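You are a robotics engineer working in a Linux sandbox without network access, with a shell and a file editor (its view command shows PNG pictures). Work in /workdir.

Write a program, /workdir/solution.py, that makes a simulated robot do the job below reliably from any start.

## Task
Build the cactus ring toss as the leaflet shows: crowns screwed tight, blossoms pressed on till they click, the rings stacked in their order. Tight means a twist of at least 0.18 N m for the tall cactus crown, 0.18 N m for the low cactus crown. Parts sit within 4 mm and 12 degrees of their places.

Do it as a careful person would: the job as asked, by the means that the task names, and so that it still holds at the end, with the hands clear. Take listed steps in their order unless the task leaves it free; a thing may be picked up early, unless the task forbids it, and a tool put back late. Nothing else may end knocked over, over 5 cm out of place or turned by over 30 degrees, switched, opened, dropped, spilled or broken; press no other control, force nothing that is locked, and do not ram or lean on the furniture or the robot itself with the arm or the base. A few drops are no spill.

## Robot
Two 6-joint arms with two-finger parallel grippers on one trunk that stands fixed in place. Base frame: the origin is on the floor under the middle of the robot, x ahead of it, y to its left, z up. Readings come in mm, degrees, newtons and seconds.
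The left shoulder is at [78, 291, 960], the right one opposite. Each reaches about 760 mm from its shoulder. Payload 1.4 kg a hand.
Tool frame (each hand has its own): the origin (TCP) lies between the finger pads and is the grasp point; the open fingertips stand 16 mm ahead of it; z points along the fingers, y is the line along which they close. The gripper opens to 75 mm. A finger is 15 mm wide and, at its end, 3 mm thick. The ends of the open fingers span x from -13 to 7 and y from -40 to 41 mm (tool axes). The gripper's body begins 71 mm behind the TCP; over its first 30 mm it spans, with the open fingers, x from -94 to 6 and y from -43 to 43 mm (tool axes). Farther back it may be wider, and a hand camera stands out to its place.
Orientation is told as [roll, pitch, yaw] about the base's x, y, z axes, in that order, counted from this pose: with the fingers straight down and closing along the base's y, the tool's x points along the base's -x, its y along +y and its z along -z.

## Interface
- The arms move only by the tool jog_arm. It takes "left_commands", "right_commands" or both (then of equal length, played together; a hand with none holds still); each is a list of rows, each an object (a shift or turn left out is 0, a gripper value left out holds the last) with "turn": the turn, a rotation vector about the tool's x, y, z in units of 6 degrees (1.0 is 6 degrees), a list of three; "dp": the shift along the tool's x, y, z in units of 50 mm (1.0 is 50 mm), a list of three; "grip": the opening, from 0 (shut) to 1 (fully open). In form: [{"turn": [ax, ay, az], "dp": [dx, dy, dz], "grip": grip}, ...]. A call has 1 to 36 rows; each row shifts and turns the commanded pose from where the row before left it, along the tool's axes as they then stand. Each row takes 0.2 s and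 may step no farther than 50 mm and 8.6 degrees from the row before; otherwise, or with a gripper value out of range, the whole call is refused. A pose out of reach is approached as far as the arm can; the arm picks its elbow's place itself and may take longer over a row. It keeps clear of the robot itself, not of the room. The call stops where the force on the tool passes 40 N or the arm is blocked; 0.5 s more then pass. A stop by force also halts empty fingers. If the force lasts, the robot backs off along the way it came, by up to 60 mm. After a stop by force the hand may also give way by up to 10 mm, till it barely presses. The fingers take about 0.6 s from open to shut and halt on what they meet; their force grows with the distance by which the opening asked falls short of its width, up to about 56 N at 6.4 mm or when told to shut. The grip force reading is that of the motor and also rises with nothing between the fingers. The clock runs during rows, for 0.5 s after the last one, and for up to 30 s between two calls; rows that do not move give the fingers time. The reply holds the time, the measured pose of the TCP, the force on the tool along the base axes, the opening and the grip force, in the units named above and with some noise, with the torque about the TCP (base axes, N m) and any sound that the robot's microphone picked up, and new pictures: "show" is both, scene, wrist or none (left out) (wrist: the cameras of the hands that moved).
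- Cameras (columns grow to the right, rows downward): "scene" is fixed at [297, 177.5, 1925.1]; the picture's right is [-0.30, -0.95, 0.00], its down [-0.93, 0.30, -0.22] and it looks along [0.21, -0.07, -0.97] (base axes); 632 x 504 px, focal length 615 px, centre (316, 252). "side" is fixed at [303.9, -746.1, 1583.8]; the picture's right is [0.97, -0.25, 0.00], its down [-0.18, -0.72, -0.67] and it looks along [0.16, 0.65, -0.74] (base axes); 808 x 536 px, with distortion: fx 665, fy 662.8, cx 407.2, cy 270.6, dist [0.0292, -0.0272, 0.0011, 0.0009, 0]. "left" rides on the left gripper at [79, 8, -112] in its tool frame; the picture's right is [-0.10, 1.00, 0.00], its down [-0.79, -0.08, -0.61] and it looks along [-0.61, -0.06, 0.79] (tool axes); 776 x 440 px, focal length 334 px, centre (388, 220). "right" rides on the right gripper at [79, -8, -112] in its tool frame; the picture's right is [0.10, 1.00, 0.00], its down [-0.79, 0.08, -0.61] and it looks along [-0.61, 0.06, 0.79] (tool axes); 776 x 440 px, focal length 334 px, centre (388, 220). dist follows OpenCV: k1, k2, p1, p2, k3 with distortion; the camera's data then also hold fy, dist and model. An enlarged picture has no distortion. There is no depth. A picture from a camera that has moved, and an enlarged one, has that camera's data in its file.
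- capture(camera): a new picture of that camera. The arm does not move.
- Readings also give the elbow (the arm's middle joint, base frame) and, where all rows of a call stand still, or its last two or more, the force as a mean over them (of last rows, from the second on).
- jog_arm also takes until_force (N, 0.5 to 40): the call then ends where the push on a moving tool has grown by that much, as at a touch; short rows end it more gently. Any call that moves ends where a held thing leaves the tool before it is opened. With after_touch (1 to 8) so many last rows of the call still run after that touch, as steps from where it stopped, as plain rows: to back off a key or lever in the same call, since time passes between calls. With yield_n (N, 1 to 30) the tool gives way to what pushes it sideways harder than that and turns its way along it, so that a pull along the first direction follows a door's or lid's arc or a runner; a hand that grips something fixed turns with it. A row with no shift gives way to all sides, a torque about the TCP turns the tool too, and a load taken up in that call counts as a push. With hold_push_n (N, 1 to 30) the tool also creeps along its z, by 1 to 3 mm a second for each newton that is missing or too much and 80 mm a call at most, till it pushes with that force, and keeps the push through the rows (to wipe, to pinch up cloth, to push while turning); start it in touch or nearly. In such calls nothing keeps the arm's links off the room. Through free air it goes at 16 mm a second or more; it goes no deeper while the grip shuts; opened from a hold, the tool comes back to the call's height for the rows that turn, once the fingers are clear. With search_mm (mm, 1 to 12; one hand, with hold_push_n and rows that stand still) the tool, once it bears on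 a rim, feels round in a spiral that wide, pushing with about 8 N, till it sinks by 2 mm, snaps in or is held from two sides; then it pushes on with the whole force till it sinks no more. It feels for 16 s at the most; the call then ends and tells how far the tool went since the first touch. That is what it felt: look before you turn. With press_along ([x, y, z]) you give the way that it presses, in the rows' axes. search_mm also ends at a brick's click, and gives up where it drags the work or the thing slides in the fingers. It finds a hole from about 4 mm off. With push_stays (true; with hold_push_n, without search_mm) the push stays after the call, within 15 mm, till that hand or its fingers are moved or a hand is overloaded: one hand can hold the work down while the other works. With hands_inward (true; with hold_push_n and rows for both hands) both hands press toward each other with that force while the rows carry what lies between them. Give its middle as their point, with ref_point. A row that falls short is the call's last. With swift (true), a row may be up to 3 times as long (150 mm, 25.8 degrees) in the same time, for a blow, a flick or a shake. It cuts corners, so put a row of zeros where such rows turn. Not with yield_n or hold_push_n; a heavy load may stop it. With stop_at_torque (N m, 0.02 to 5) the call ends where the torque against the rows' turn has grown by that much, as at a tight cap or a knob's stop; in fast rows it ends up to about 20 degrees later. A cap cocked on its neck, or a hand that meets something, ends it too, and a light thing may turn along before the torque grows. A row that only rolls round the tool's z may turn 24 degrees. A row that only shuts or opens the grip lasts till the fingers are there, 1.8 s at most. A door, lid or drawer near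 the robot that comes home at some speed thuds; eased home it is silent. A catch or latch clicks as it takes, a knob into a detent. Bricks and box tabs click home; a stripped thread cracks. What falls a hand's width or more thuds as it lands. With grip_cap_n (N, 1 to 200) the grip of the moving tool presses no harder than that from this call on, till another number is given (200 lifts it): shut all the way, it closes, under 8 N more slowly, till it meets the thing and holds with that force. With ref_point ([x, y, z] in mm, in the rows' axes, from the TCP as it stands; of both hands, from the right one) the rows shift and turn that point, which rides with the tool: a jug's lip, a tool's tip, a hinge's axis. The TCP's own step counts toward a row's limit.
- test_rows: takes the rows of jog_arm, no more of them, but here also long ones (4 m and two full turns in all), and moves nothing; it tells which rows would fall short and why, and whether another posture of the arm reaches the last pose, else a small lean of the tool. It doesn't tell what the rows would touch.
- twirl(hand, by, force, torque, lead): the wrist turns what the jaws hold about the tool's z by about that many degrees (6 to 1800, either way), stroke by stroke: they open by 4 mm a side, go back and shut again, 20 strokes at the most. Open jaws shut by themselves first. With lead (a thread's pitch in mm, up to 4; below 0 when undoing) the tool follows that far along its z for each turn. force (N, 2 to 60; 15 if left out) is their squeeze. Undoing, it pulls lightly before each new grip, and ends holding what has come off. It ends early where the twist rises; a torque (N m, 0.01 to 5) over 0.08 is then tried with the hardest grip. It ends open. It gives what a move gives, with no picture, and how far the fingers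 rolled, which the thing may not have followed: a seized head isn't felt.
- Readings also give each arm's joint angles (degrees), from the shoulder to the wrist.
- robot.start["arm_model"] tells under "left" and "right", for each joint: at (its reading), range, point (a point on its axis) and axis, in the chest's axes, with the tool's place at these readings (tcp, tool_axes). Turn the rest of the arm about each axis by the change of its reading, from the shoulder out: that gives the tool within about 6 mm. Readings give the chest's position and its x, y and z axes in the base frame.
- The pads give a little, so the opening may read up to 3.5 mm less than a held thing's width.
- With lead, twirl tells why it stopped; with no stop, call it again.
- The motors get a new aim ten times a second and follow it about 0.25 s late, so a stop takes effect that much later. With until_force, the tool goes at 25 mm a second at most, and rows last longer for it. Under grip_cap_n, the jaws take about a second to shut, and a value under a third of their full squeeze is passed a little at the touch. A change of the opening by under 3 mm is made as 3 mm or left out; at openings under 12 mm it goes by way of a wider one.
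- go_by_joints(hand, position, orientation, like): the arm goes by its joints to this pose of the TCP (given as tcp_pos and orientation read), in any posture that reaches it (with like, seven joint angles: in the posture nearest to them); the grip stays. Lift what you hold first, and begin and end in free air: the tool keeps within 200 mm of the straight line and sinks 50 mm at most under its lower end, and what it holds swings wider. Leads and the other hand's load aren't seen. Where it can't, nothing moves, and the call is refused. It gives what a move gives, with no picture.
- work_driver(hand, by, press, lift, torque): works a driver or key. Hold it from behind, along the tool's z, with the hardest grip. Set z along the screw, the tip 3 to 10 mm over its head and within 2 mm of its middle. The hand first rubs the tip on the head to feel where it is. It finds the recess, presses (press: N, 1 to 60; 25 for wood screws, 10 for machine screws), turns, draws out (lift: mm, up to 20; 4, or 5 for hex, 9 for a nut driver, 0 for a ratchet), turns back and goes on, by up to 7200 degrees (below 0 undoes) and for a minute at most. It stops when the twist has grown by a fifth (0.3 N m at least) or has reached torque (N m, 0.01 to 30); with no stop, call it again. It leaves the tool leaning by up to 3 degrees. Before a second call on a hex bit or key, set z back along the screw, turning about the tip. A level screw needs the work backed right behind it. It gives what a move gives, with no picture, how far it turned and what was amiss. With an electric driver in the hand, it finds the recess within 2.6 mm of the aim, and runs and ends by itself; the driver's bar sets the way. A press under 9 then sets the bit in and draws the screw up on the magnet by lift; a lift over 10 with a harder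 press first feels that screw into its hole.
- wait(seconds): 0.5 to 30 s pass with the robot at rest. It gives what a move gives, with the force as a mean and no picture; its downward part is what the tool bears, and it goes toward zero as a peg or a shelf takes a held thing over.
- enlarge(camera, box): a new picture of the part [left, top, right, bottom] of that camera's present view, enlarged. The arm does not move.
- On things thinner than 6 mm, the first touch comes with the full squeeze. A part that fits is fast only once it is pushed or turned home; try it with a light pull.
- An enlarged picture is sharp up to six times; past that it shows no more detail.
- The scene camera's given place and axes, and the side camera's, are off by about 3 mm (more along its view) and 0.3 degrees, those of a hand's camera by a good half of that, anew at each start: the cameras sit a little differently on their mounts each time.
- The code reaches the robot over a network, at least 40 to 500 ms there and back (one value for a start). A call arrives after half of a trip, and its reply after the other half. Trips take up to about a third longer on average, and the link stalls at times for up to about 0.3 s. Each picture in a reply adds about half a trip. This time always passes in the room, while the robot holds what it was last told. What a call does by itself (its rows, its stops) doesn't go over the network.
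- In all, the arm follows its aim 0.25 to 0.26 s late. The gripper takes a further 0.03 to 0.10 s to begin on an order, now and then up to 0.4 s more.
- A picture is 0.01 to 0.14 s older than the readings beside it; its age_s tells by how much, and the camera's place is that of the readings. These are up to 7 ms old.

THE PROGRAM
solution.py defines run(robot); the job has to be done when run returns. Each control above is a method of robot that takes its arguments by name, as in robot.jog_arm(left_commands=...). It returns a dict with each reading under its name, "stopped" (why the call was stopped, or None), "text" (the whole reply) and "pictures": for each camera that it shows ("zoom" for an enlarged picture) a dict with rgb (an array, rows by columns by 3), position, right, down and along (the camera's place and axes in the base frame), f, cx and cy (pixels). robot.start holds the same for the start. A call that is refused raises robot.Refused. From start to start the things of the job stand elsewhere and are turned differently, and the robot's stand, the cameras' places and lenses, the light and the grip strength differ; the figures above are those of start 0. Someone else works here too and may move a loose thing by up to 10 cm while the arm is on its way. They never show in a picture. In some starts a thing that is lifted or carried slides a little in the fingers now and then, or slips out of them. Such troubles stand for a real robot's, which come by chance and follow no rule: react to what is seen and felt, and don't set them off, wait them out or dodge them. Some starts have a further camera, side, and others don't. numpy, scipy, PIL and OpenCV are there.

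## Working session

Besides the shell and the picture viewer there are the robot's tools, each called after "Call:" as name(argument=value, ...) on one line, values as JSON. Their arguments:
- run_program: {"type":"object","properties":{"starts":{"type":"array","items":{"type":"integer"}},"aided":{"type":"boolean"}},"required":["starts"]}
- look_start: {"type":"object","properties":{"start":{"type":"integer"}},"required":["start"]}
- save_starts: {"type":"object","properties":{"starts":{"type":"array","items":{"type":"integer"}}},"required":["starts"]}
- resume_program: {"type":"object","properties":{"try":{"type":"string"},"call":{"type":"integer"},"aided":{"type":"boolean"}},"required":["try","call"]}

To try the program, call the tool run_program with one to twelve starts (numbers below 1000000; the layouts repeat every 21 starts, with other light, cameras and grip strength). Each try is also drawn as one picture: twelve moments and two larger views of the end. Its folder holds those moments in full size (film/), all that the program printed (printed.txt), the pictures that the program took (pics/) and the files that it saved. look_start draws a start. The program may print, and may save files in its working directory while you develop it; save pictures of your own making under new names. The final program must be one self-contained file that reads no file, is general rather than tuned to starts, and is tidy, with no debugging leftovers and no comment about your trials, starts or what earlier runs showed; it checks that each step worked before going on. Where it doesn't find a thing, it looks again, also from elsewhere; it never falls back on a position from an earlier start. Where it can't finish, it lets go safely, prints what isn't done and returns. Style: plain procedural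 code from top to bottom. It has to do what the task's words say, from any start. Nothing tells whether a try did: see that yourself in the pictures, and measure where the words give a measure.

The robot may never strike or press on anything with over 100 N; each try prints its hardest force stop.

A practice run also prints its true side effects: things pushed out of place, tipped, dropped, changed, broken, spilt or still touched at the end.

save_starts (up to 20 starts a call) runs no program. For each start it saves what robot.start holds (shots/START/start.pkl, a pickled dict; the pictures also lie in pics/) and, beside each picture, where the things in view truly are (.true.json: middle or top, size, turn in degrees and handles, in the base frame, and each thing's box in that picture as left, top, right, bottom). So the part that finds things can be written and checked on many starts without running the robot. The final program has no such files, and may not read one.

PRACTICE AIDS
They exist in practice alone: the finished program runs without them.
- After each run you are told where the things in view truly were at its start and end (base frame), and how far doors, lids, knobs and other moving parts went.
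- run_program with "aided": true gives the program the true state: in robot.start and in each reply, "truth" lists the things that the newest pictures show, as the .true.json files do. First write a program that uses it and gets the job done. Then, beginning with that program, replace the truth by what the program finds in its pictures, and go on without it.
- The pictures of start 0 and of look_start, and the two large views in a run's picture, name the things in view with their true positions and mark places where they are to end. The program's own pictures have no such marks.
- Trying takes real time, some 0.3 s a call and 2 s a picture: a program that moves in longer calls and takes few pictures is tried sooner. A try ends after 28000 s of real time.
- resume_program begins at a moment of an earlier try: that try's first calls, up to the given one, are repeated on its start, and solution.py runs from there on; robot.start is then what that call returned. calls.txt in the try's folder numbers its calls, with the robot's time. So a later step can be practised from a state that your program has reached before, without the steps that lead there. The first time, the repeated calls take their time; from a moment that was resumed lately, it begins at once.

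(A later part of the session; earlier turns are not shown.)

```bash
cd /workdir
python3 -c "
import cv2, numpy as np, pickle
L=pickle.load(open('runs/009_start1/log.pkl','rb'))
ims=[cv2.resize(r['pictures'][t]['rgb'][:,:,::-1],(485,275),interpolation=cv2.INTER_AREA) for t,r in L if t in('left','right')]
cv2.imwrite('tmp/a.png',np.vstack([np.hstack(ims[k:k+3]) for k in (0,3,14,17)]))
ims=[]
for i,(t,r) in enumerate(L):
    if 'zoom' in r['pictures']:
        p=r['pictures']['zoom']; print(i,t,p['f'],p['rgb'].shape)
        im=p['rgb'][:,:,::-1]; H,W=im.shape[:2]
        ims.append(im[H//2-150:H//2+150,W//2-150:W//2+150])
while len(ims)%6: ims.append(ims[0]*0)
cv2.imwrite('tmp/b.png',np.vstack([np.hstack(ims[k:k+6]) for k in range(0,len(ims),6)]))
"
```

```text
2 game board 1394.6 (504, 632, 3)
3 game board 1451.6 (539, 808, 3)
4 long trunk piece 3192.1 (504, 632, 3)
5 long trunk piece 4220.7 (539, 808, 3)
6 cactus arm 3188.0 (504, 632, 3)
7 cactus arm 4224.4 (539, 808, 3)
8 short trunk piece 3192.1 (504, 632, 3)
9 short trunk piece 4232.1 (539, 808, 3)
10 cactus arm 3188.0 (504, 632, 3)
11 cactus arm 4224.4 (539, 808, 3)
12 cactus arm 3192.1 (504, 632, 3)
13 cactus arm 4224.4 (539, 808, 3)
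14 barrel cactus 3188.0 (504, 632, 3)
15 barrel cactus 4224.4 (539, 808, 3)
16 toss ring 3188.0 (504, 632, 3)
17 toss ring 4232.1 (539, 808, 3)
18 tall cactus crown 3188.0 (504, 632, 3)
19 tall cactus crown 4224.4 (539, 808, 3)
20 cactus blossom 3192.1 (504, 632, 3)
21 cactus blossom 4224.4 (539, 808, 3)
22 low cactus crown 3188.0 (504, 632, 3)
23 low cactus crown 4224.4 (539, 808, 3)
```

View /workdir/tmp/a.png

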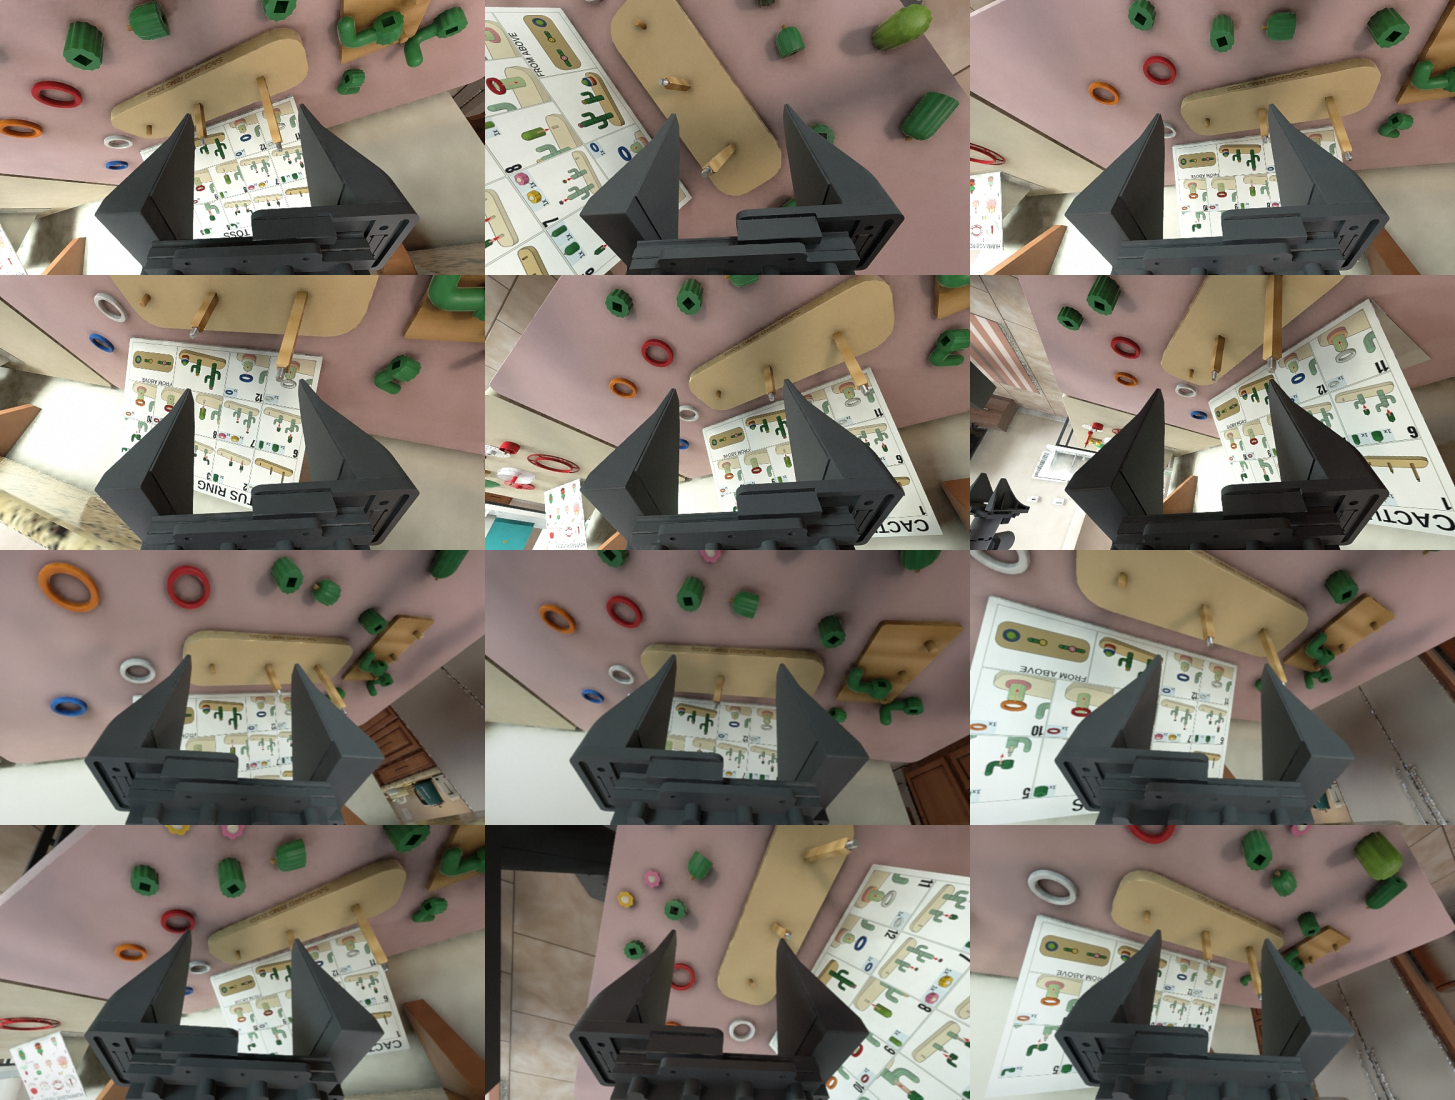

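View /workdir/tmp/b.png

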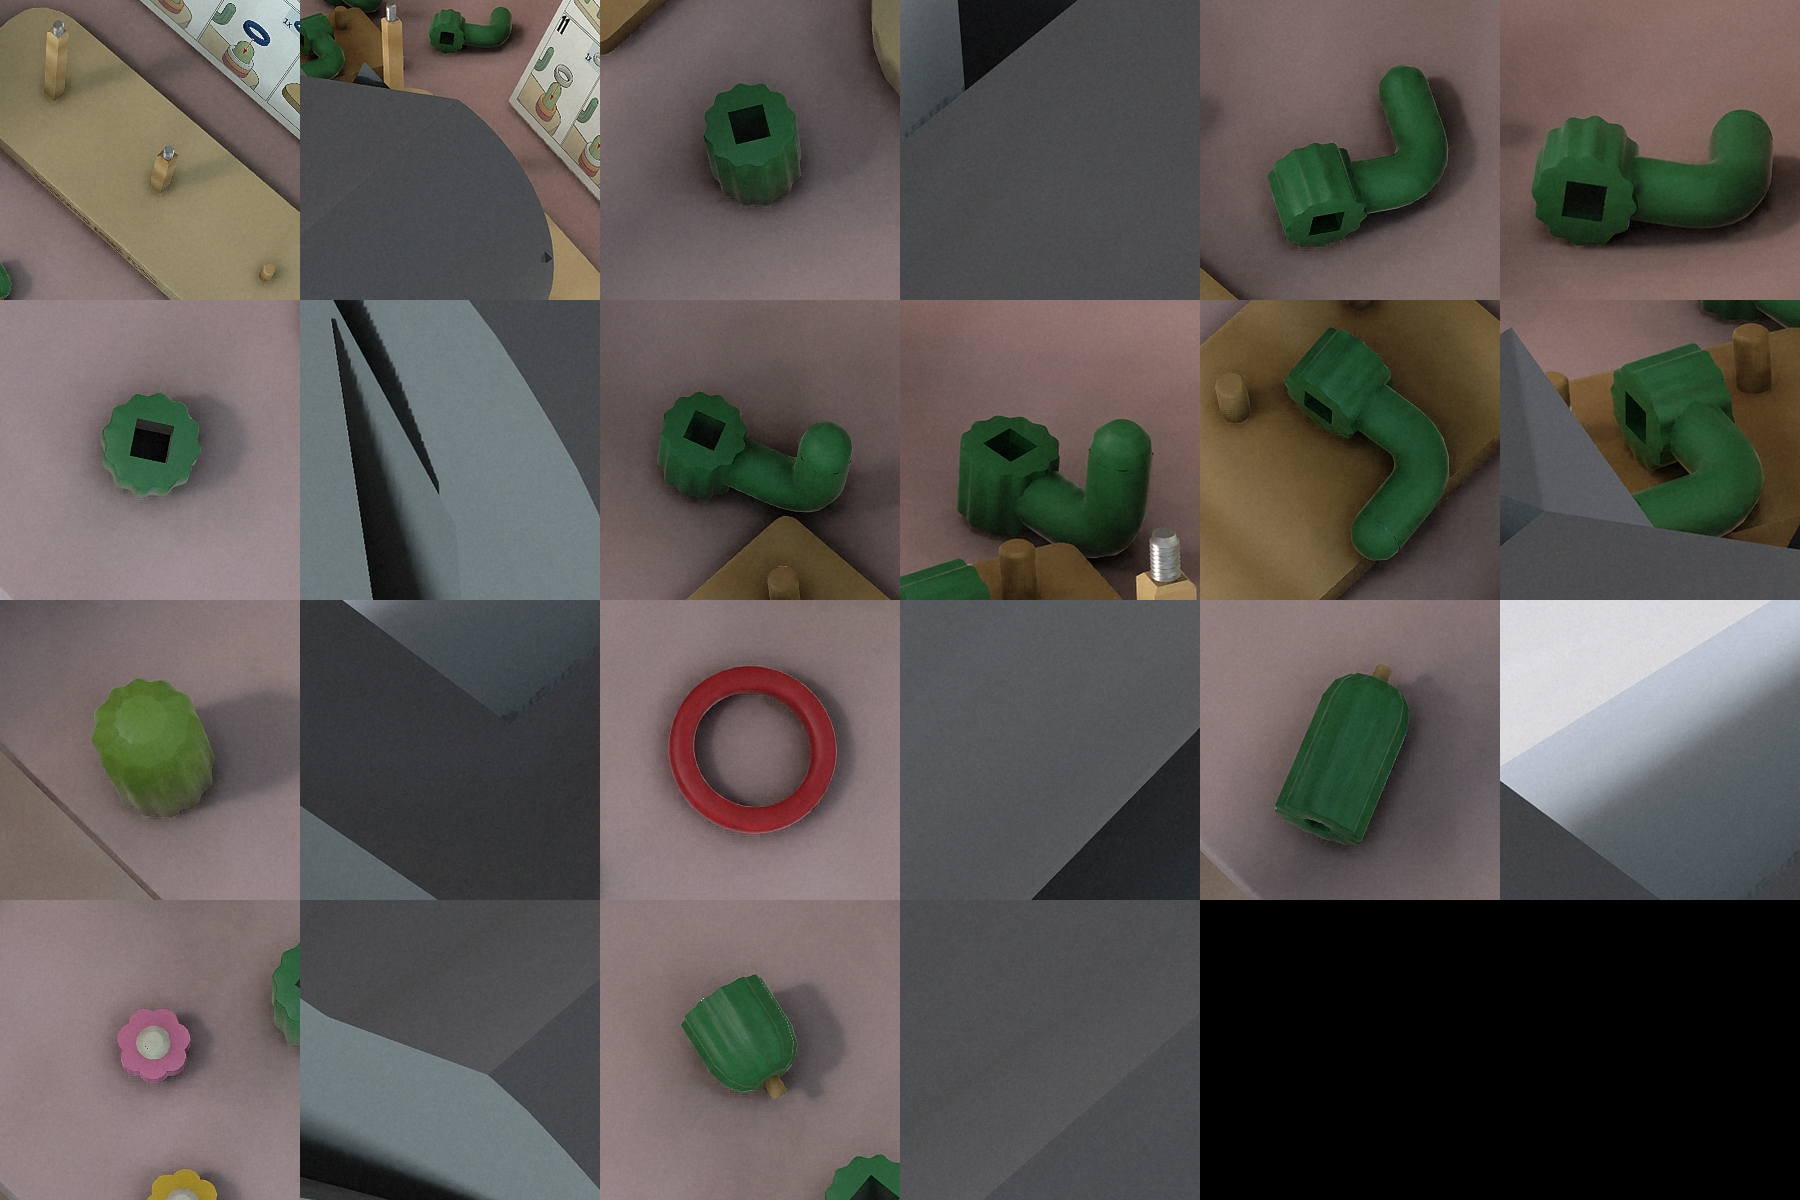

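```bash
cd /workdir; cat > tmp/m1.py <<'E'
import cv2, numpy as np, pickle
out=[]
for s in (3,10):
    L=pickle.load(open(f'runs/009_start{s}/log.pkl','rb'))
    for i,(t,r) in enumerate(L):
        if 'zoom' in r['pictures'] and i>3:
            p=r['pictures']['zoom']
            im=p['rgb'][:,:,::-1]; H,W=im.shape[:2]
            c=im[H//2-150:H//2+150,W//2-150:W//2+150].copy()
            if (c.astype(int).max(2)-c.min(2)).mean()>18 and (i%2 or s==3):
                cv2.putText(c,f'{s}:{i}',(3,15),0,.5,(0,255,255),1); out.append(c)
print(len(out))
while len(out)%6: out.append(out[0]*0)
cv2.imwrite('tmp/b.png',np.vstack([np.hstack(out[k:k+6]) for k in range(0,len(out),6)]))
E
python3 tmp/m1.py
```

```text
16
```

View /workdir/tmp/b.png

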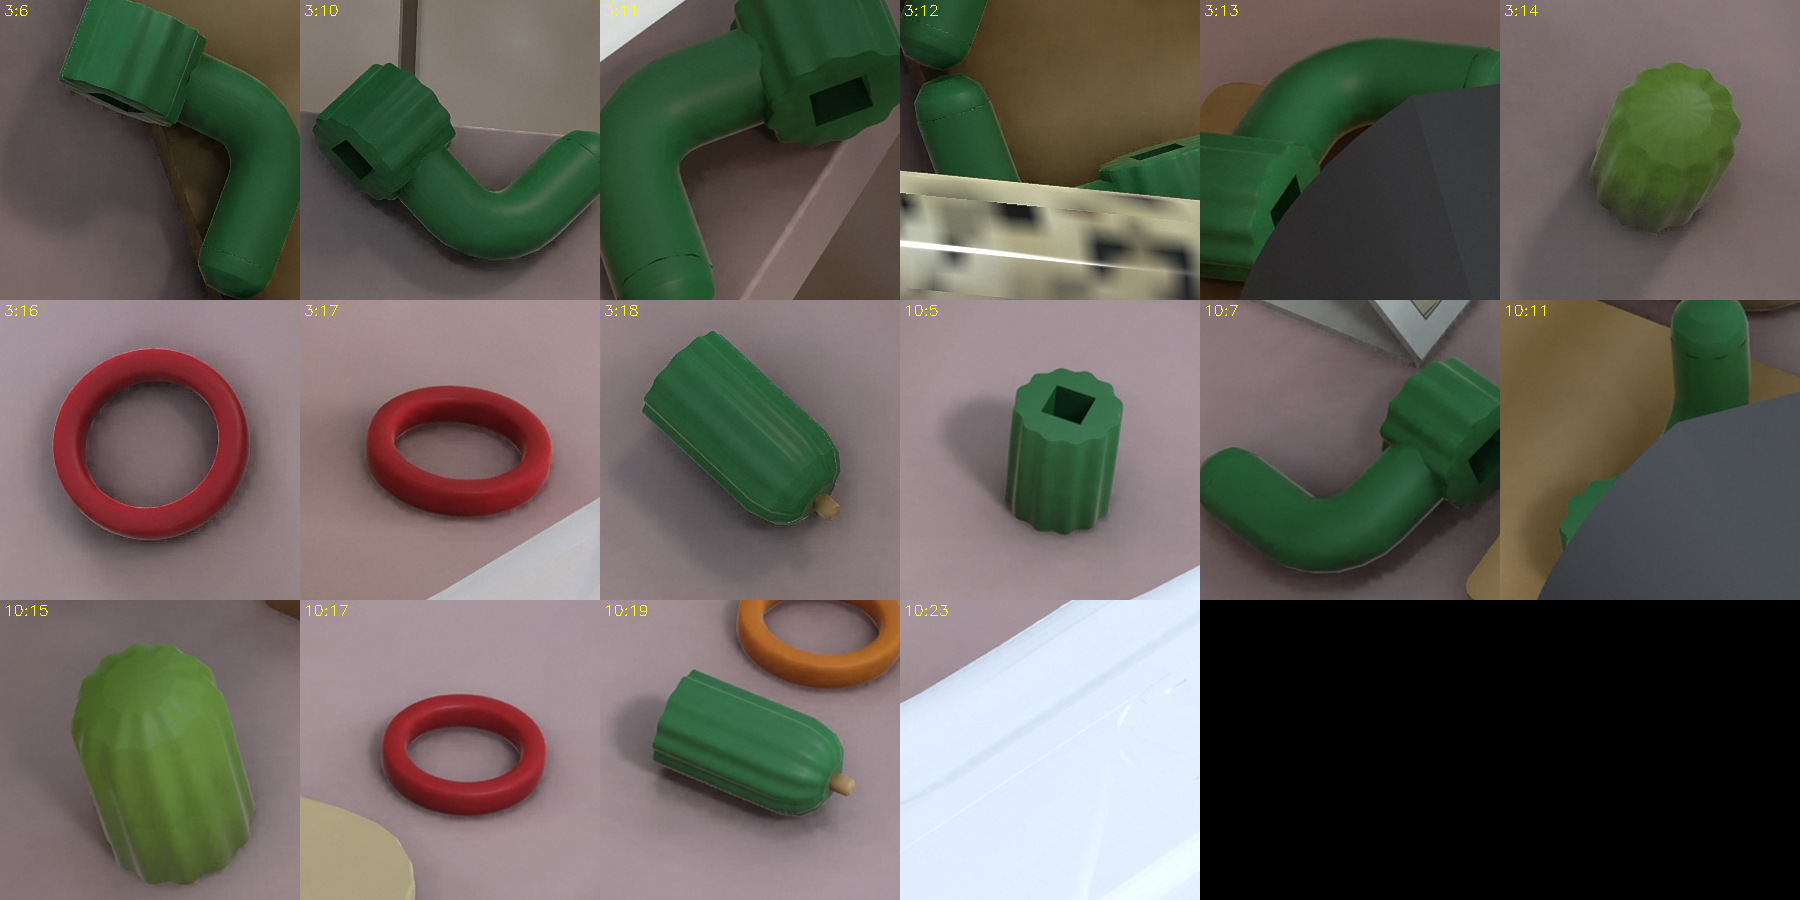

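```bash
cd /workdir; cat > tmp/col.py <<'E'
import cv2, numpy as np, pickle, json
W=900
can=np.full((W,2*W,3),40,np.uint8)
def uv(c): c=c.astype(float)+4; return np.log(c[...,0]/c[...,1]),np.log(c[...,2]/c[...,1])
tabs=[]
for s in range(20):
    d=pickle.load(open(f'shots/{s}/start.pkl','rb'))
    for cam in ('scene','left','right'):
        im=cv2.GaussianBlur(d['pictures'][cam]['rgb'],(0,0),.7); T=json.load(open(f'shots/{s}/pics/000_{cam}.true.json'))['things']
        px=[];tb=[]
        for t in T:
            l,tp,r,b=t['box']; a=im[max(tp,0):b,max(l,0):r].reshape(-1,3)
            if len(a): px.append(a[np.random.randint(len(a),size=60 if t['name']!='game board' else 150)])
            if t['name'] in('toss ring','cactus blossom'): tb.append(im[max(tp-3,0):max(tp,1),max(l,0):r].reshape(-1,3))
        if not tb: continue
        tb=np.vstack(tb); u,v=uv(tb); k=(u>.08)&(tb.sum(1)>200); tu,tv=np.median(u[k]),np.median(v[k]); tabs.append((tu,tv,np.median(tb[k,1])))
        px=np.vstack(px); u,v=uv(px)
        for k,(a,b) in enumerate(((u,v),(u-tu+.2,v-tv+.03))):
            for x,y,c in zip(a,b,px):
                cv2.circle(can,(int(k*W+W/2+x*250),int(W/2-y*250)),1,tuple(int(min(255,z*1.3)) for z in c[::-1]),-1)
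for k in range(2):
    for g in np.arange(-1.5,1.6,.5):
        cv2.line(can,(int(k*W+W/2+g*250),0),(int(k*W+W/2+g*250),W),(90,90,90),1); cv2.line(can,(0,int(W/2-g*250)),(2*W,int(W/2-g*250)),(90,90,90),1)
cv2.imwrite('tmp/a.png',can); tabs=np.array(tabs); print(tabs.min(0),np.median(tabs,0),tabs.max(0))
E
python3 tmp/col.py
```

```text
Traceback (most recent call last):
  File "/workdir/tmp/col.py", line 12, in <module>
    l,tp,r,b=t['box']; a=im[max(tp,0):b,max(l,0):r].reshape(-1,3)
             ~^^^^^^^
KeyError: 'box'
```

View /workdir/tmp/a.png

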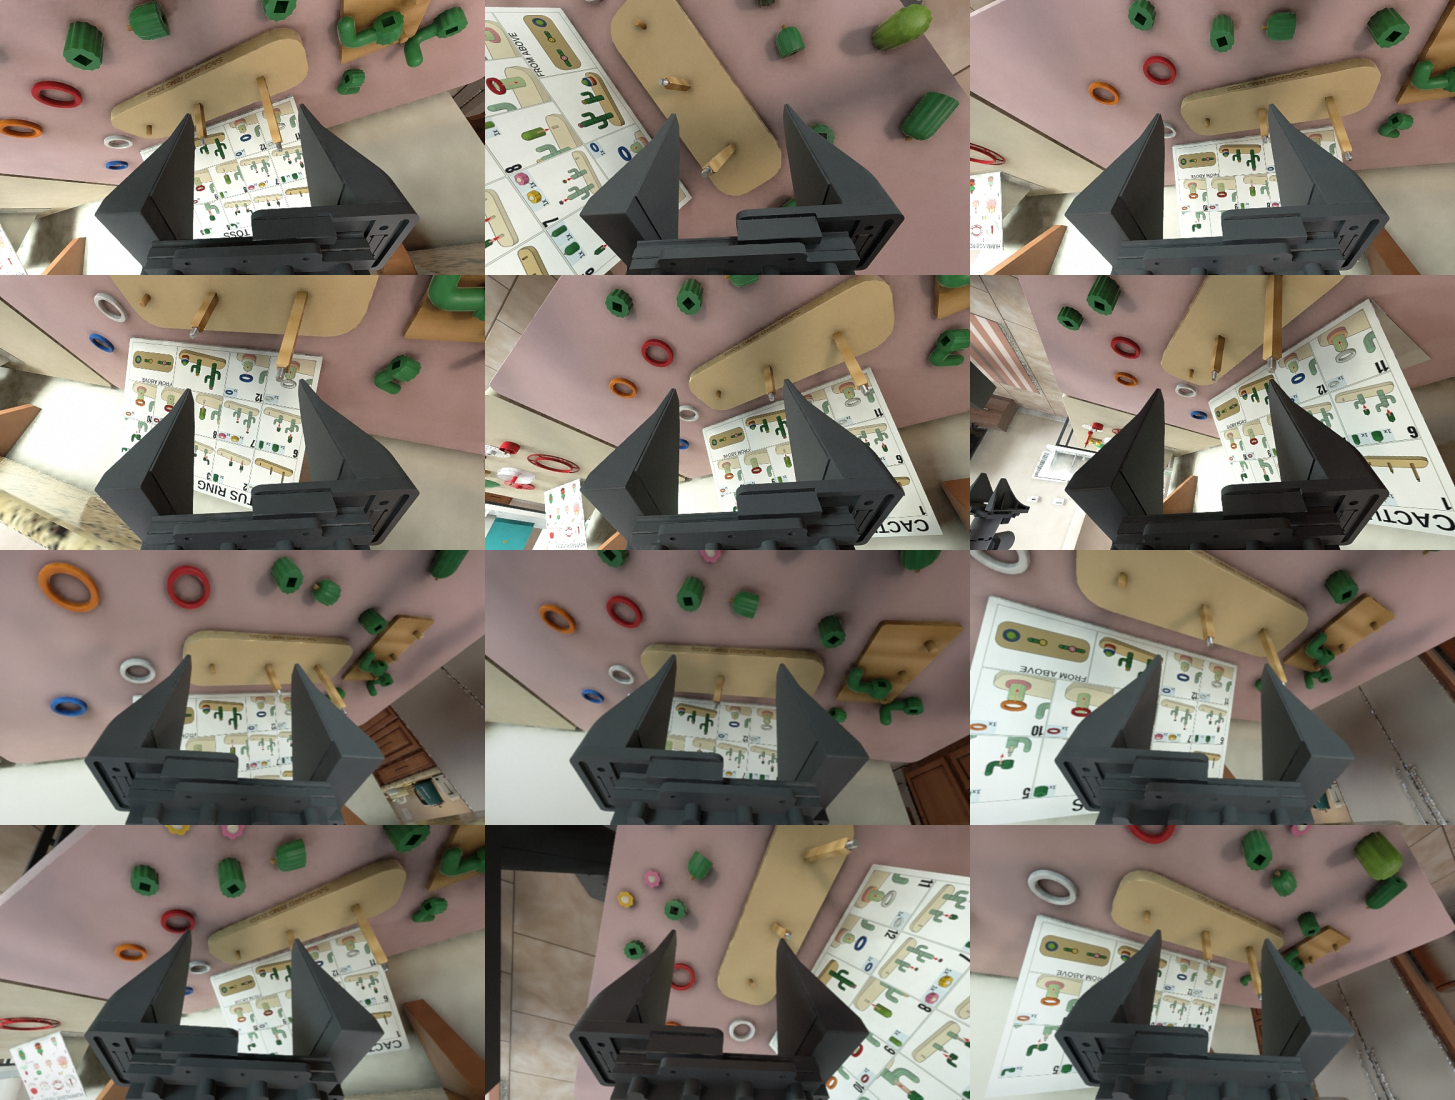

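```bash
cd /workdir; sed -i "s/        for t in T:/        for t in [t for t in T if 'box' in t]:/" tmp/col.py; sed -i "s/cv2.imwrite('tmp\/a.png',can)/cv2.imwrite('tmp\/a.png',cv2.resize(can,None,fx=.75,fy=.75,interpolation=cv2.INTER_AREA))/" tmp/col.py; python3 tmp/col.py
```

```text
[ 0.09823844 -0.12568822 85.        ] [ 1.67054085e-01 -2.59754864e-02  1.10500000e+02] [2.66367106e-01 3.77403280e-02 1.51000000e+02]
```

View /workdir/tmp/a.png

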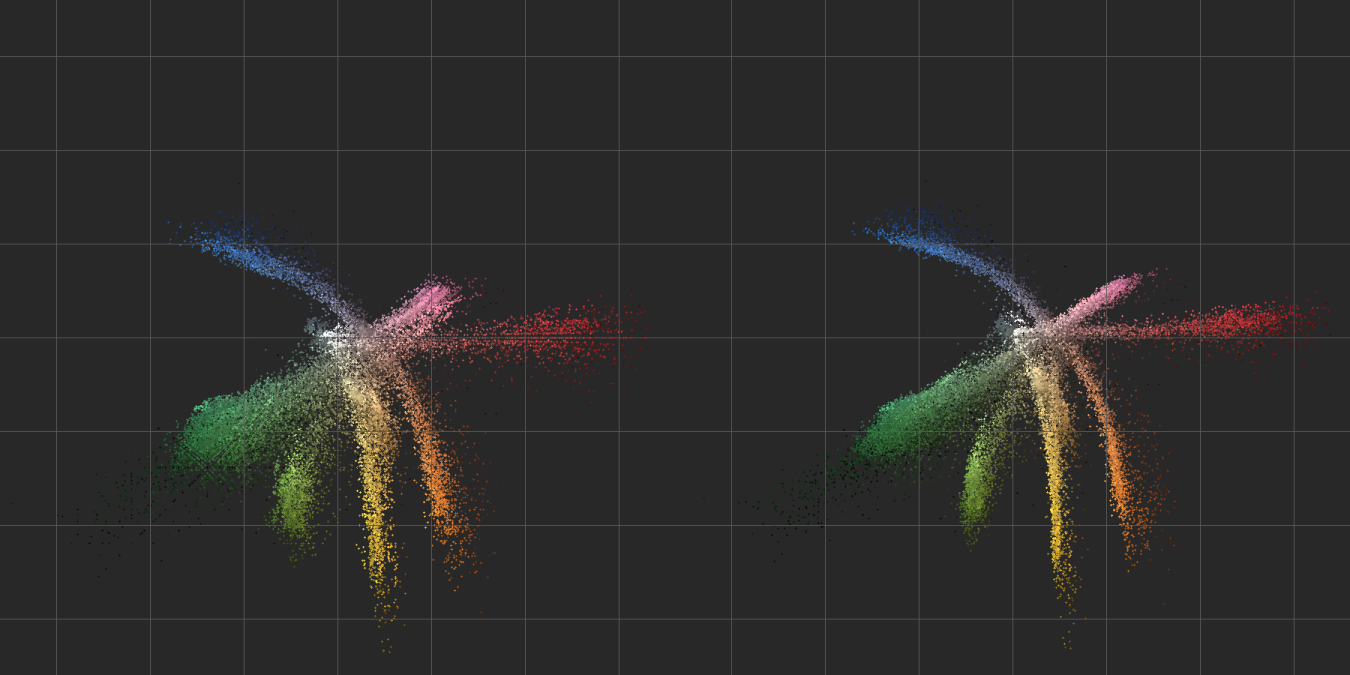

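```bash
cd /workdir; cat > tmp/v0.py <<'E'
import numpy as np, cv2
from scipy.spatial.transform import Rotation as Rot
np.set_printoptions(precision=2, suppress=True, linewidth=200)
OTHER,TABLE,GREEN,LIME,WOOD,YELLOW,ORANGE,RED,PINK,BLUE,WHITE,GREY=range(12)
def chroma(rgb):
    c=np.log(cv2.GaussianBlur(rgb,(0,0),.8).astype(np.float32)+4)
    return c[...,0]-c[...,1], c[...,2]-c[...,1], c[...,1]
def table_tint(rgb):
    u,v,g=chroma(rgb)
    k=(u>.07)&(u<.34)&(v>-.1-0*u)&(v<.15)&(g>4)
    H=cv2.GaussianBlur(np.histogram2d(u[k],v[k],bins=(27,25),range=((.07,.34),(-.1,.15)))[0],(0,0),1.5)
    i,j=np.unravel_index(H.argmax(),H.shape)
    return np.array([.075+i*.01,-.095+j*.01])
def labels(rgb,tint):
    u,v,g=chroma(rgb); u=u-tint[0]; v=v-tint[1]
    r=np.hypot(u,v); a=np.degrees(np.arctan2(v,u))%360
    L=np.zeros(u.shape,np.uint8)
    L[r<.16]=TABLE
    level=np.median(g[r<.08]) if (r<.08).sum()>500 else 4.75
    neutral=(u<-.105)&(u>-.42)&(np.abs(v)<.2)
    L[neutral]=np.where(g[neutral]>level+.05,WHITE,GREY)
    for k,lo,hi,r0 in ((WOOD,245,300,.19),(GREEN,185,231,.45),(LIME,231,258,.5),(YELLOW,258,282,.85),(ORANGE,284,325,.55),(RED,340,375,.55),(PINK,18,55,.25),(BLUE,115,170,.45)):
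        L[((a-lo)%360<hi-lo)&(r>r0)]=k
    return L
PAL=np.array([[0,0,0],[120,100,140],[0,160,0],[0,255,160],[100,170,200],[0,255,255],[0,130,255],[0,0,255],[255,100,255],[255,60,0],[255,255,255],[70,70,70]],np.uint8)
def view(p,tint):
    T=np.eye(4); T[:3,:3]=np.c_[p['right'],p['down'],p['along']]; T[:3,:3]=Rot.from_matrix(T[:3,:3]).as_matrix(); T[:3,3]=p['position']
    return dict(rgb=p['rgb'],T=T,f=p['f'],c=np.array([p['cx'],p['cy']]),L=labels(p['rgb'],tint))
def project(V,P):
    q=(P-V['T'][:3,3])@V['T'][:3,:3]
    return V['c']+V['f']*q[...,:2]/np.maximum(q[...,2:],1)
def sample(img,xy):
    return cv2.remap(img,xy[...,0].astype(np.float32),xy[...,1].astype(np.float32),cv2.INTER_LINEAR,borderMode=cv2.BORDER_REPLICATE)
def outline(V,mask):
    m=cv2.morphologyEx(mask.astype(np.uint8),cv2.MORPH_OPEN,np.ones((3,3),np.uint8))
    cs=[c[:,0] for c in cv2.findContours(m,cv2.RETR_LIST,cv2.CHAIN_APPROX_NONE)[0] if len(c)>14]
    if not cs: return np.zeros((0,2)),np.zeros((0,2)),np.zeros(0,int)
    xy=np.vstack(cs); H,W=m.shape
    xy=xy[(xy>3).all(1)&(xy<[W-4,H-4]).all(1)]
    s=cv2.GaussianBlur(m.astype(np.float32),(0,0),1.6)
    x,y=xy.T; n=-np.c_[s[y,x+1]-s[y,x-1],s[y+1,x]-s[y-1,x]]; n/=np.linalg.norm(n,axis=1)[:,None]+1e-9
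    off=np.arange(-2.5,3.6,.5)
    prof=sample(V['rgb'].astype(np.float32),xy[:,None]+n[:,None]*off[:,None])
    ch=prof-.8*prof.mean(2,keepdims=True)
    a,b=ch[:,:2].mean(1),ch[:,-2:].mean(1)
    al=np.clip(((ch-b[:,None])*(a-b)[:,None]).sum(2)/(((a-b)**2).sum(1)[:,None]+1e-6),0,1)
    e=off[0]-.25+.5*al.sum(1)
    o=np.clip(np.round(xy+3.5*n).astype(int),0,[W-1,H-1])
    return xy+n*e[:,None], n, V['L'][o[:,1],o[:,0]]
def rays(V,xy,shift=.5):
    d=np.c_[(xy+shift-V['c'])/V['f'],np.ones(len(xy))]; d/=np.linalg.norm(d,axis=1)[:,None]
    return d@V['T'][:3,:3].T
def graze(sdf,o,d,mid,rad,n=16,lev=3):
    t=((mid-o)*d).sum(-1); step=2*rad/(n-1); g=np.linspace(-rad,rad,n)
    for k in range(lev+1):
        tt=t[...,None]+g; P=o[...,None,:]+tt[...,None]*d[...,None,:]
        s=sdf(P[...,0],P[...,1],P[...,2]); i=s.argmin(-1)[...,None]
        t=np.take_along_axis(tt,i,-1)[...,0]; g=np.linspace(-step,step,7); step/=3
    return np.take_along_axis(s,i,-1)[...,0], o+t[...,None]*d
def corner(a,b): return np.minimum(np.maximum(a,b),0)+np.hypot(np.maximum(a,0),np.maximum(b,0))
def pose(p,rv=(0,0,0)):
    T=np.eye(4); T[:3,:3]=Rot.from_rotvec(rv,degrees=True).as_matrix(); T[:3,3]=p; return T
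E
cat > tmp/m2.py <<'E'
import sys; sys.path.insert(0,'tmp')
from v0 import *
import pickle
L=pickle.load(open('runs/009_start1/log.pkl','rb'))
tint=table_tint(L[0][1]['pictures']['scene']['rgb']); print(tint)
for h in('left','right'): print([table_tint(r['pictures'][t]['rgb']).round(2).tolist() for t,r in L if t==h])
ims=[PAL[view(L[0][1]['pictures']['scene'],tint)['L']]]
p=L[24][1]['pictures']['left']; ims.append(np.pad(PAL[view(p,table_tint(p['rgb']))['L']],((0,64),(0,0),(0,0))))
top=np.hstack(ims)
# rectified tops
out=[]
for i,z,tr in ((8,742,[330,-116]),(4,760,[438,193]),(20,731,[331,15])):
    V=view(L[i][1]['pictures']['zoom'],tint)
    m=(V['L']==(GREEN if i<20 else PINK))
    g=(np.mgrid[0:469,0:469]-234)/9.
    n,lab,st,cen=cv2.connectedComponentsWithStats(m.astype(np.uint8)); k=1+np.argmin(np.linalg.norm(cen[1:]-[316,252],axis=1)+1e3*(st[1:,4]<500))
    d=rays(V,cen[k][None])[0]; c=V['T'][:3,3]+d*(z-8-V['T'][2,3])/d[2]
    P=np.dstack([c[0]+g[1],c[1]-g[0],np.full(g[0].shape,z)])
    xy=project(V,P)-.5; out.append(np.clip(cv2.remap(V['rgb'],xy[...,0].astype('f4'),xy[...,1].astype('f4'),cv2.INTER_CUBIC)[:,:,::-1]*1.6,0,255).astype('u1'))
bot=np.hstack(out); cv2.imwrite('tmp/a.png',np.vstack([top[:,:1407],bot]))
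E
python3 tmp/m2.py
```

```text
[0.07 0.04]
[[0.18, -0.06], [0.2, -0.06], [0.18, -0.06], [0.22, -0.1], [0.18, -0.06], [0.18, -0.06], [0.22, -0.1], [0.16, -0.04], [0.22, -0.1], [0.22, -0.1], [0.2, -0.1], [0.22, -0.1], [0.18, -0.06], [0.18, -0.06]]
[[0.16, -0.04], [0.18, -0.04], [0.18, -0.04], [0.15, -0.02], [0.16, -0.04], [0.16, -0.04], [0.16, -0.04], [0.16, -0.04], [0.16, -0.04], [0.16, -0.04], [0.16, -0.04], [0.16, -0.04], [0.16, -0.04], [0.16, -0.04]]
```

View /workdir/tmp/a.png

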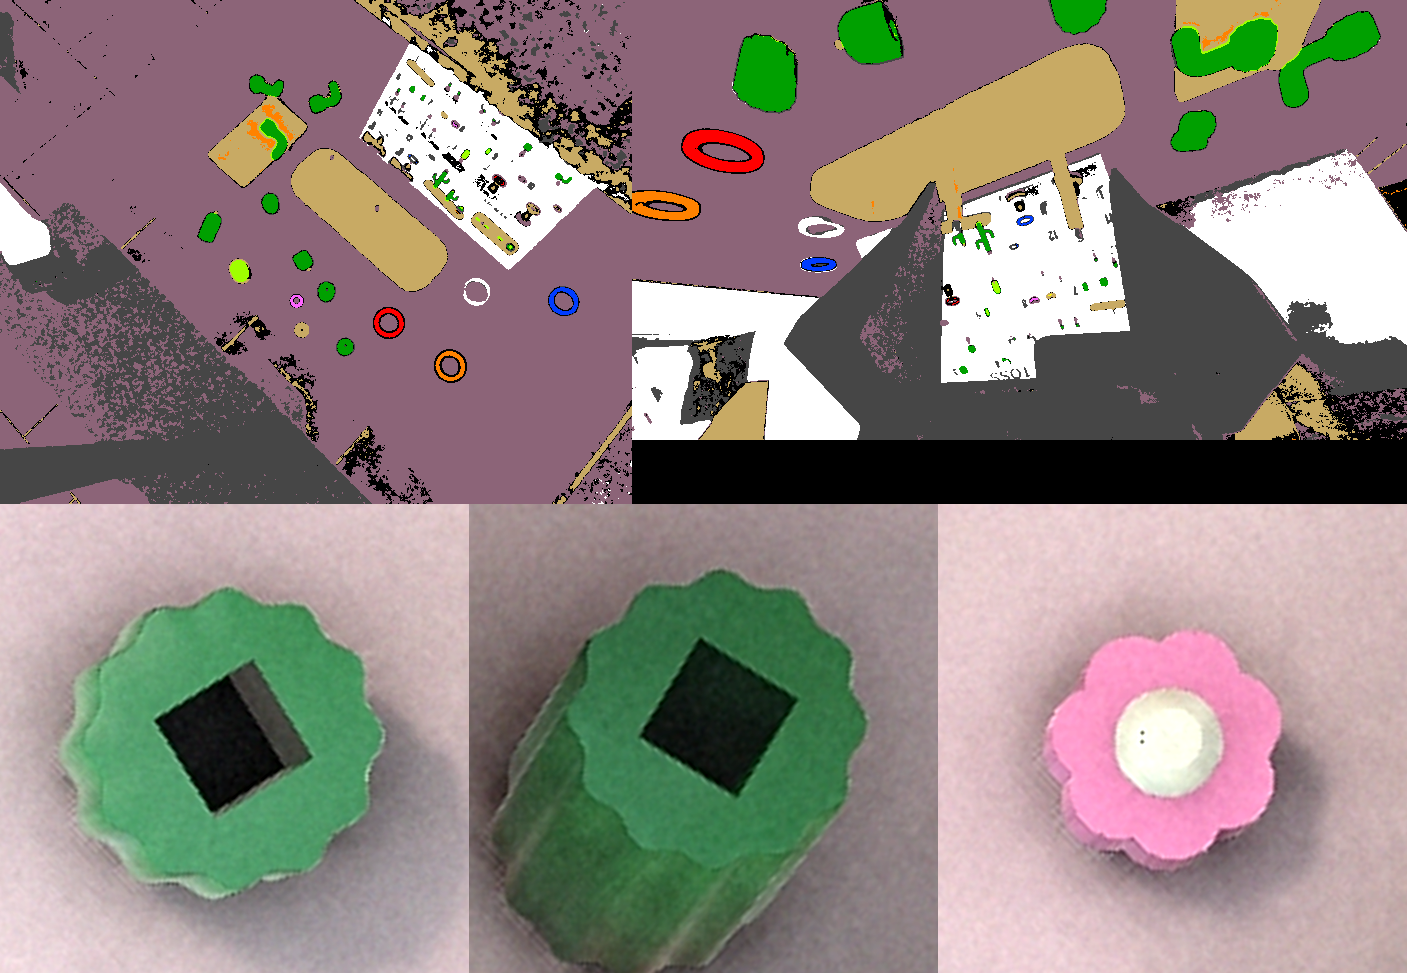

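```bash
cd /workdir; python3 - <<'E'
import re
s=open('tmp/v0.py').read()
a=s.index('def table_tint'); b=s.index('def labels')
s=s[:a]+'''def table_tint(rgb):
    u,v,g=chroma(rgb)
    m=(((u<-.4)&(v<-.15))|(u>.9)|((u<-.4)&(v>.3))).astype(np.uint8)
    m=cv2.morphologyEx(m&(g>3.2),cv2.MORPH_OPEN,np.ones((5,5),np.uint8))
    k=(cv2.dilate(m,np.ones((31,31),np.uint8))>cv2.dilate(m,np.ones((13,13),np.uint8)))&(u>.06)&(u<.36)&(np.abs(v)<.18)&(g>4)
    return np.array([np.median(u[k]),np.median(v[k])])
'''+s[b:]
open('tmp/v0.py','w').write(s)
E
cat > tmp/m3.py <<'E'
import sys; sys.path.insert(0,'tmp')
from v0 import *
import pickle
from scipy.optimize import least_squares
def lobed(x,y,R,dep=.088):
    return np.hypot(x,y)-R*(1-dep*(1-np.abs(np.cos(6*np.arctan2(y,x)))))
def arm(p):
    H,rt,z0,xa,rb,top,cap=p
    def f(x,y,z):
        hub=corner(lobed(x,y,17),np.abs(z-H/2)-H/2)
        a=x-(xa-rb); b=z0+rb-z
        w=np.hypot(np.maximum(a,0),np.maximum(b,0))+np.minimum(np.maximum(a,b),0)-rb
        rr=np.hypot(w,y)
        tube=np.where(z>top-cap,(np.hypot(rr/rt,(z-top+cap)/cap)-1)*rt,rr-rt)
        return np.minimum(hub,np.maximum(tube,8-x))
    return f
def dome(p):
    R,H,cap,e=p
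    def f(x,y,z):
        rr=np.hypot(x,y); k=rr/(1-.088*(1-np.abs(np.cos(6*np.arctan2(y,x)))))
        up=np.maximum(z-H+cap,0)/cap
        return corner(((k/R)**e+up**e)**(1/e)*R-R,-z)
    return f
def ring(p):
    Ro,Ri,H,c=p
    return lambda x,y,z: corner(np.abs(np.hypot(x,y)-(Ro+Ri)/2)-(Ro-Ri)/2+c,np.abs(z-H/2)-H/2+c)-c
def trunk(p):
    R,H,dep=p
    return lambda x,y,z: corner(lobed(x,y,R,dep),np.abs(z-H/2)-H/2)
def bloom(p):
    R,H,dep=p
    return lambda x,y,z: corner(np.hypot(x,y)-R*(1-dep*(1-np.abs(np.cos(3.5*np.arctan2(y,x))))),np.abs(z-H/2)-H/2)
obs={}
for s in (1,3,10):
    L=pickle.load(open(f'runs/009_start{s}/log.pkl','rb'))
    tint={c:table_tint(L[i][1]['pictures'][c]['rgb']) for i,c in enumerate(('scene','side'))}; print(tint)
    truth=pickle.load(open(f'shots/{s}/start.pkl','rb'))
    import json,glob
    TT={(t['name'],tuple(t['centre'])):t for f in glob.glob(f'shots/{s}/pics/*.true.json') for t in json.load(open(f))['things']}.values()
    for i,(t,r) in enumerate(L[:24]):
        if i<4 or 'zoom' not in r['pictures']: continue
        p=r['pictures']['zoom']; cam='scene' if p['rgb'].shape[1]==632 else 'side'
        V=view(p,tint[cam]); ctr=np.array(p['rgb'].shape[1::-1])/2
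        tr=min([x for x in TT if x['name']==t],key=lambda x:np.linalg.norm(project(V,np.array(x['centre']))-ctr))
        cl={'barrel cactus':[LIME],'toss ring':[RED],'cactus blossom':[PINK]}.get(t,[GREEN])
        m=np.isin(V['L'],cl).astype(np.uint8); n,lab,st,cen=cv2.connectedComponentsWithStats(m)
        if n<2: continue
        k=1+np.argmin(np.linalg.norm(cen[1:]-ctr,axis=1)+1e3*(st[1:,4]<1500))
        if st[k,4]<1500 or np.linalg.norm(cen[k]-ctr)>70: continue
        m=(lab==k).astype(np.uint8)
        if t!='toss ring': cv2.drawContours(m,cv2.findContours(m,cv2.RETR_EXTERNAL,cv2.CHAIN_APPROX_NONE)[0],-1,1,-1)
        xy,nn,oc=outline(V,m); ok=(oc!=GREY)
        if ok.mean()<.9: continue
        obs.setdefault(t,[]).append((s,i,tr,V,xy[ok][::3],cen[k]))
def fit(name,model,p0,ctr,inits):
    O=obs[name]; poses=[]; keep=[]
    def res(sdf,V,xy,T):
        o=(V['T'][:3,3]-T[:3,3])@T[:3,:3]; d=rays(V,xy)@T[:3,:3]
        return graze(sdf,np.broadcast_to(o,d.shape),d,np.array(ctr),50,n=40,lev=3)[0]
    def mkT(x,R,tr): 
        T=np.eye(4); T[:3,:3]=Rot.from_rotvec(x[2:5]).as_matrix()@R; T[:3,3]=np.array(tr['centre'])+[x[0],x[1],0]-T[:3,:3]@ctr; return T
    for s,i,tr,V,xy,cen in O:
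        d=rays(V,cen[None])[0]; c=V['T'][:3,3]+d*(tr['centre'][2]-V['T'][2,3])/d[2]; best=None
        for R in inits(tr):
            x0=np.r_[(c-tr['centre'])[:2],0,0,0]
            r=least_squares(lambda x:np.r_[res(model(p0),V,xy[::3],mkT(x,R,tr)),x[2:]*10],x0,loss='cauchy',f_scale=1,diff_step=None,x_scale=[1,1,.05,.05,.05],max_nfev=15,jac='3-point')
            if best is None or r.cost<best[0]: best=(r.cost,r.x,R,len(xy[::3]))
        print(name,s,i,tr['yaw'],tr['tilt'],round(best[0]/best[3],3),best[1])
        if best[0]/best[3]<.3: poses.append(best); keep.append((s,i,tr,V,xy,cen))
    n=len(p0)
    def allres(x):
        return np.concatenate([np.r_[res(model(x[:n]),V,xy,mkT(x[n+5*j:n+5*j+5],poses[j][2],tr)),x[n+5*j+2:n+5*j+5]*10] for j,(s,i,tr,V,xy,cen) in enumerate(keep)]+[(x[:n]-p0)*.05])
    r=least_squares(allres,np.r_[p0,np.concatenate([b[1] for b in poses])],loss='cauchy',f_scale=.3,x_scale='jac',max_nfev=25)
    print('==',name,r.x[:n],'mad',np.median(np.abs(r.fun)))
E3=lambda *a:Rot.from_euler('ZYZ',a,degrees=True).as_matrix()
up=lambda tr:[E3(tr['yaw']+k,0,0) for k in(0,10,20)]
fit('long trunk piece',trunk,[17,40,.088],[0,0,20],up)
fit('short trunk piece',trunk,[17,22,.088],[0,0,11],up)
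fit('barrel cactus',dome,[19,64,17,2],[0,0,32],up)
fit('toss ring',ring,[29,21,11,3.5],[0,0,5.5],lambda tr:[np.eye(3)])
fit('cactus blossom',bloom,[12.5,11,.15],[0,0,7],lambda tr:[E3(k,0,0) for k in(0,17,34)])
ly=lambda tr:[E3(tr['yaw']+k,90,j) for k in(0,90,180,270) for j in (0,15)]
fit('tall cactus crown',dome,[17,58,17,2],[0,0,32.5],ly)
fit('low cactus crown',dome,[17,34,17,2],[0,0,20.5],ly)
fit('cactus arm',arm,[26,11,13,47,18,62,11],[20.5,0,31],lambda tr:[Rot.from_euler('ZYX',[tr['yaw'],b,a],degrees=True).as_matrix() for a,b in([(90,7),(-90,7)] if tr['tilt']==90 else [(0,tr['tilt'])])])
E
time python3 tmp/m3.py
```

```text
{'scene': array([0.13, 0.  ], dtype=float32), 'side': array([ 0.2 , -0.05], dtype=float32)}
{'scene': array([0.11, 0.  ], dtype=float32), 'side': array([ 0.18, -0.06], dtype=float32)}
{'scene': array([ 0.22, -0.06], dtype=float32), 'side': array([0.11, 0.03], dtype=float32)}Traceback (most recent call last):
  File "/workdir/tmp/m3.py", line 77, in <module>
    fit('long trunk piece',trunk,[17,40,.088],[0,0,20],up)
    ~~~^^^^^^^^^^^^^^^^^^^^^^^^^^^^^^^^^^^^^^^^^^^^^^^^^^^
  File "/workdir/tmp/m3.py", line 56, in fit
    O=obs[name]; poses=[]; keep=[]
      ~~~^^^^^^
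KeyError: 'long trunk piece'

real	0m6.586s
user	0m6.063s
sys	0m0.825s
```

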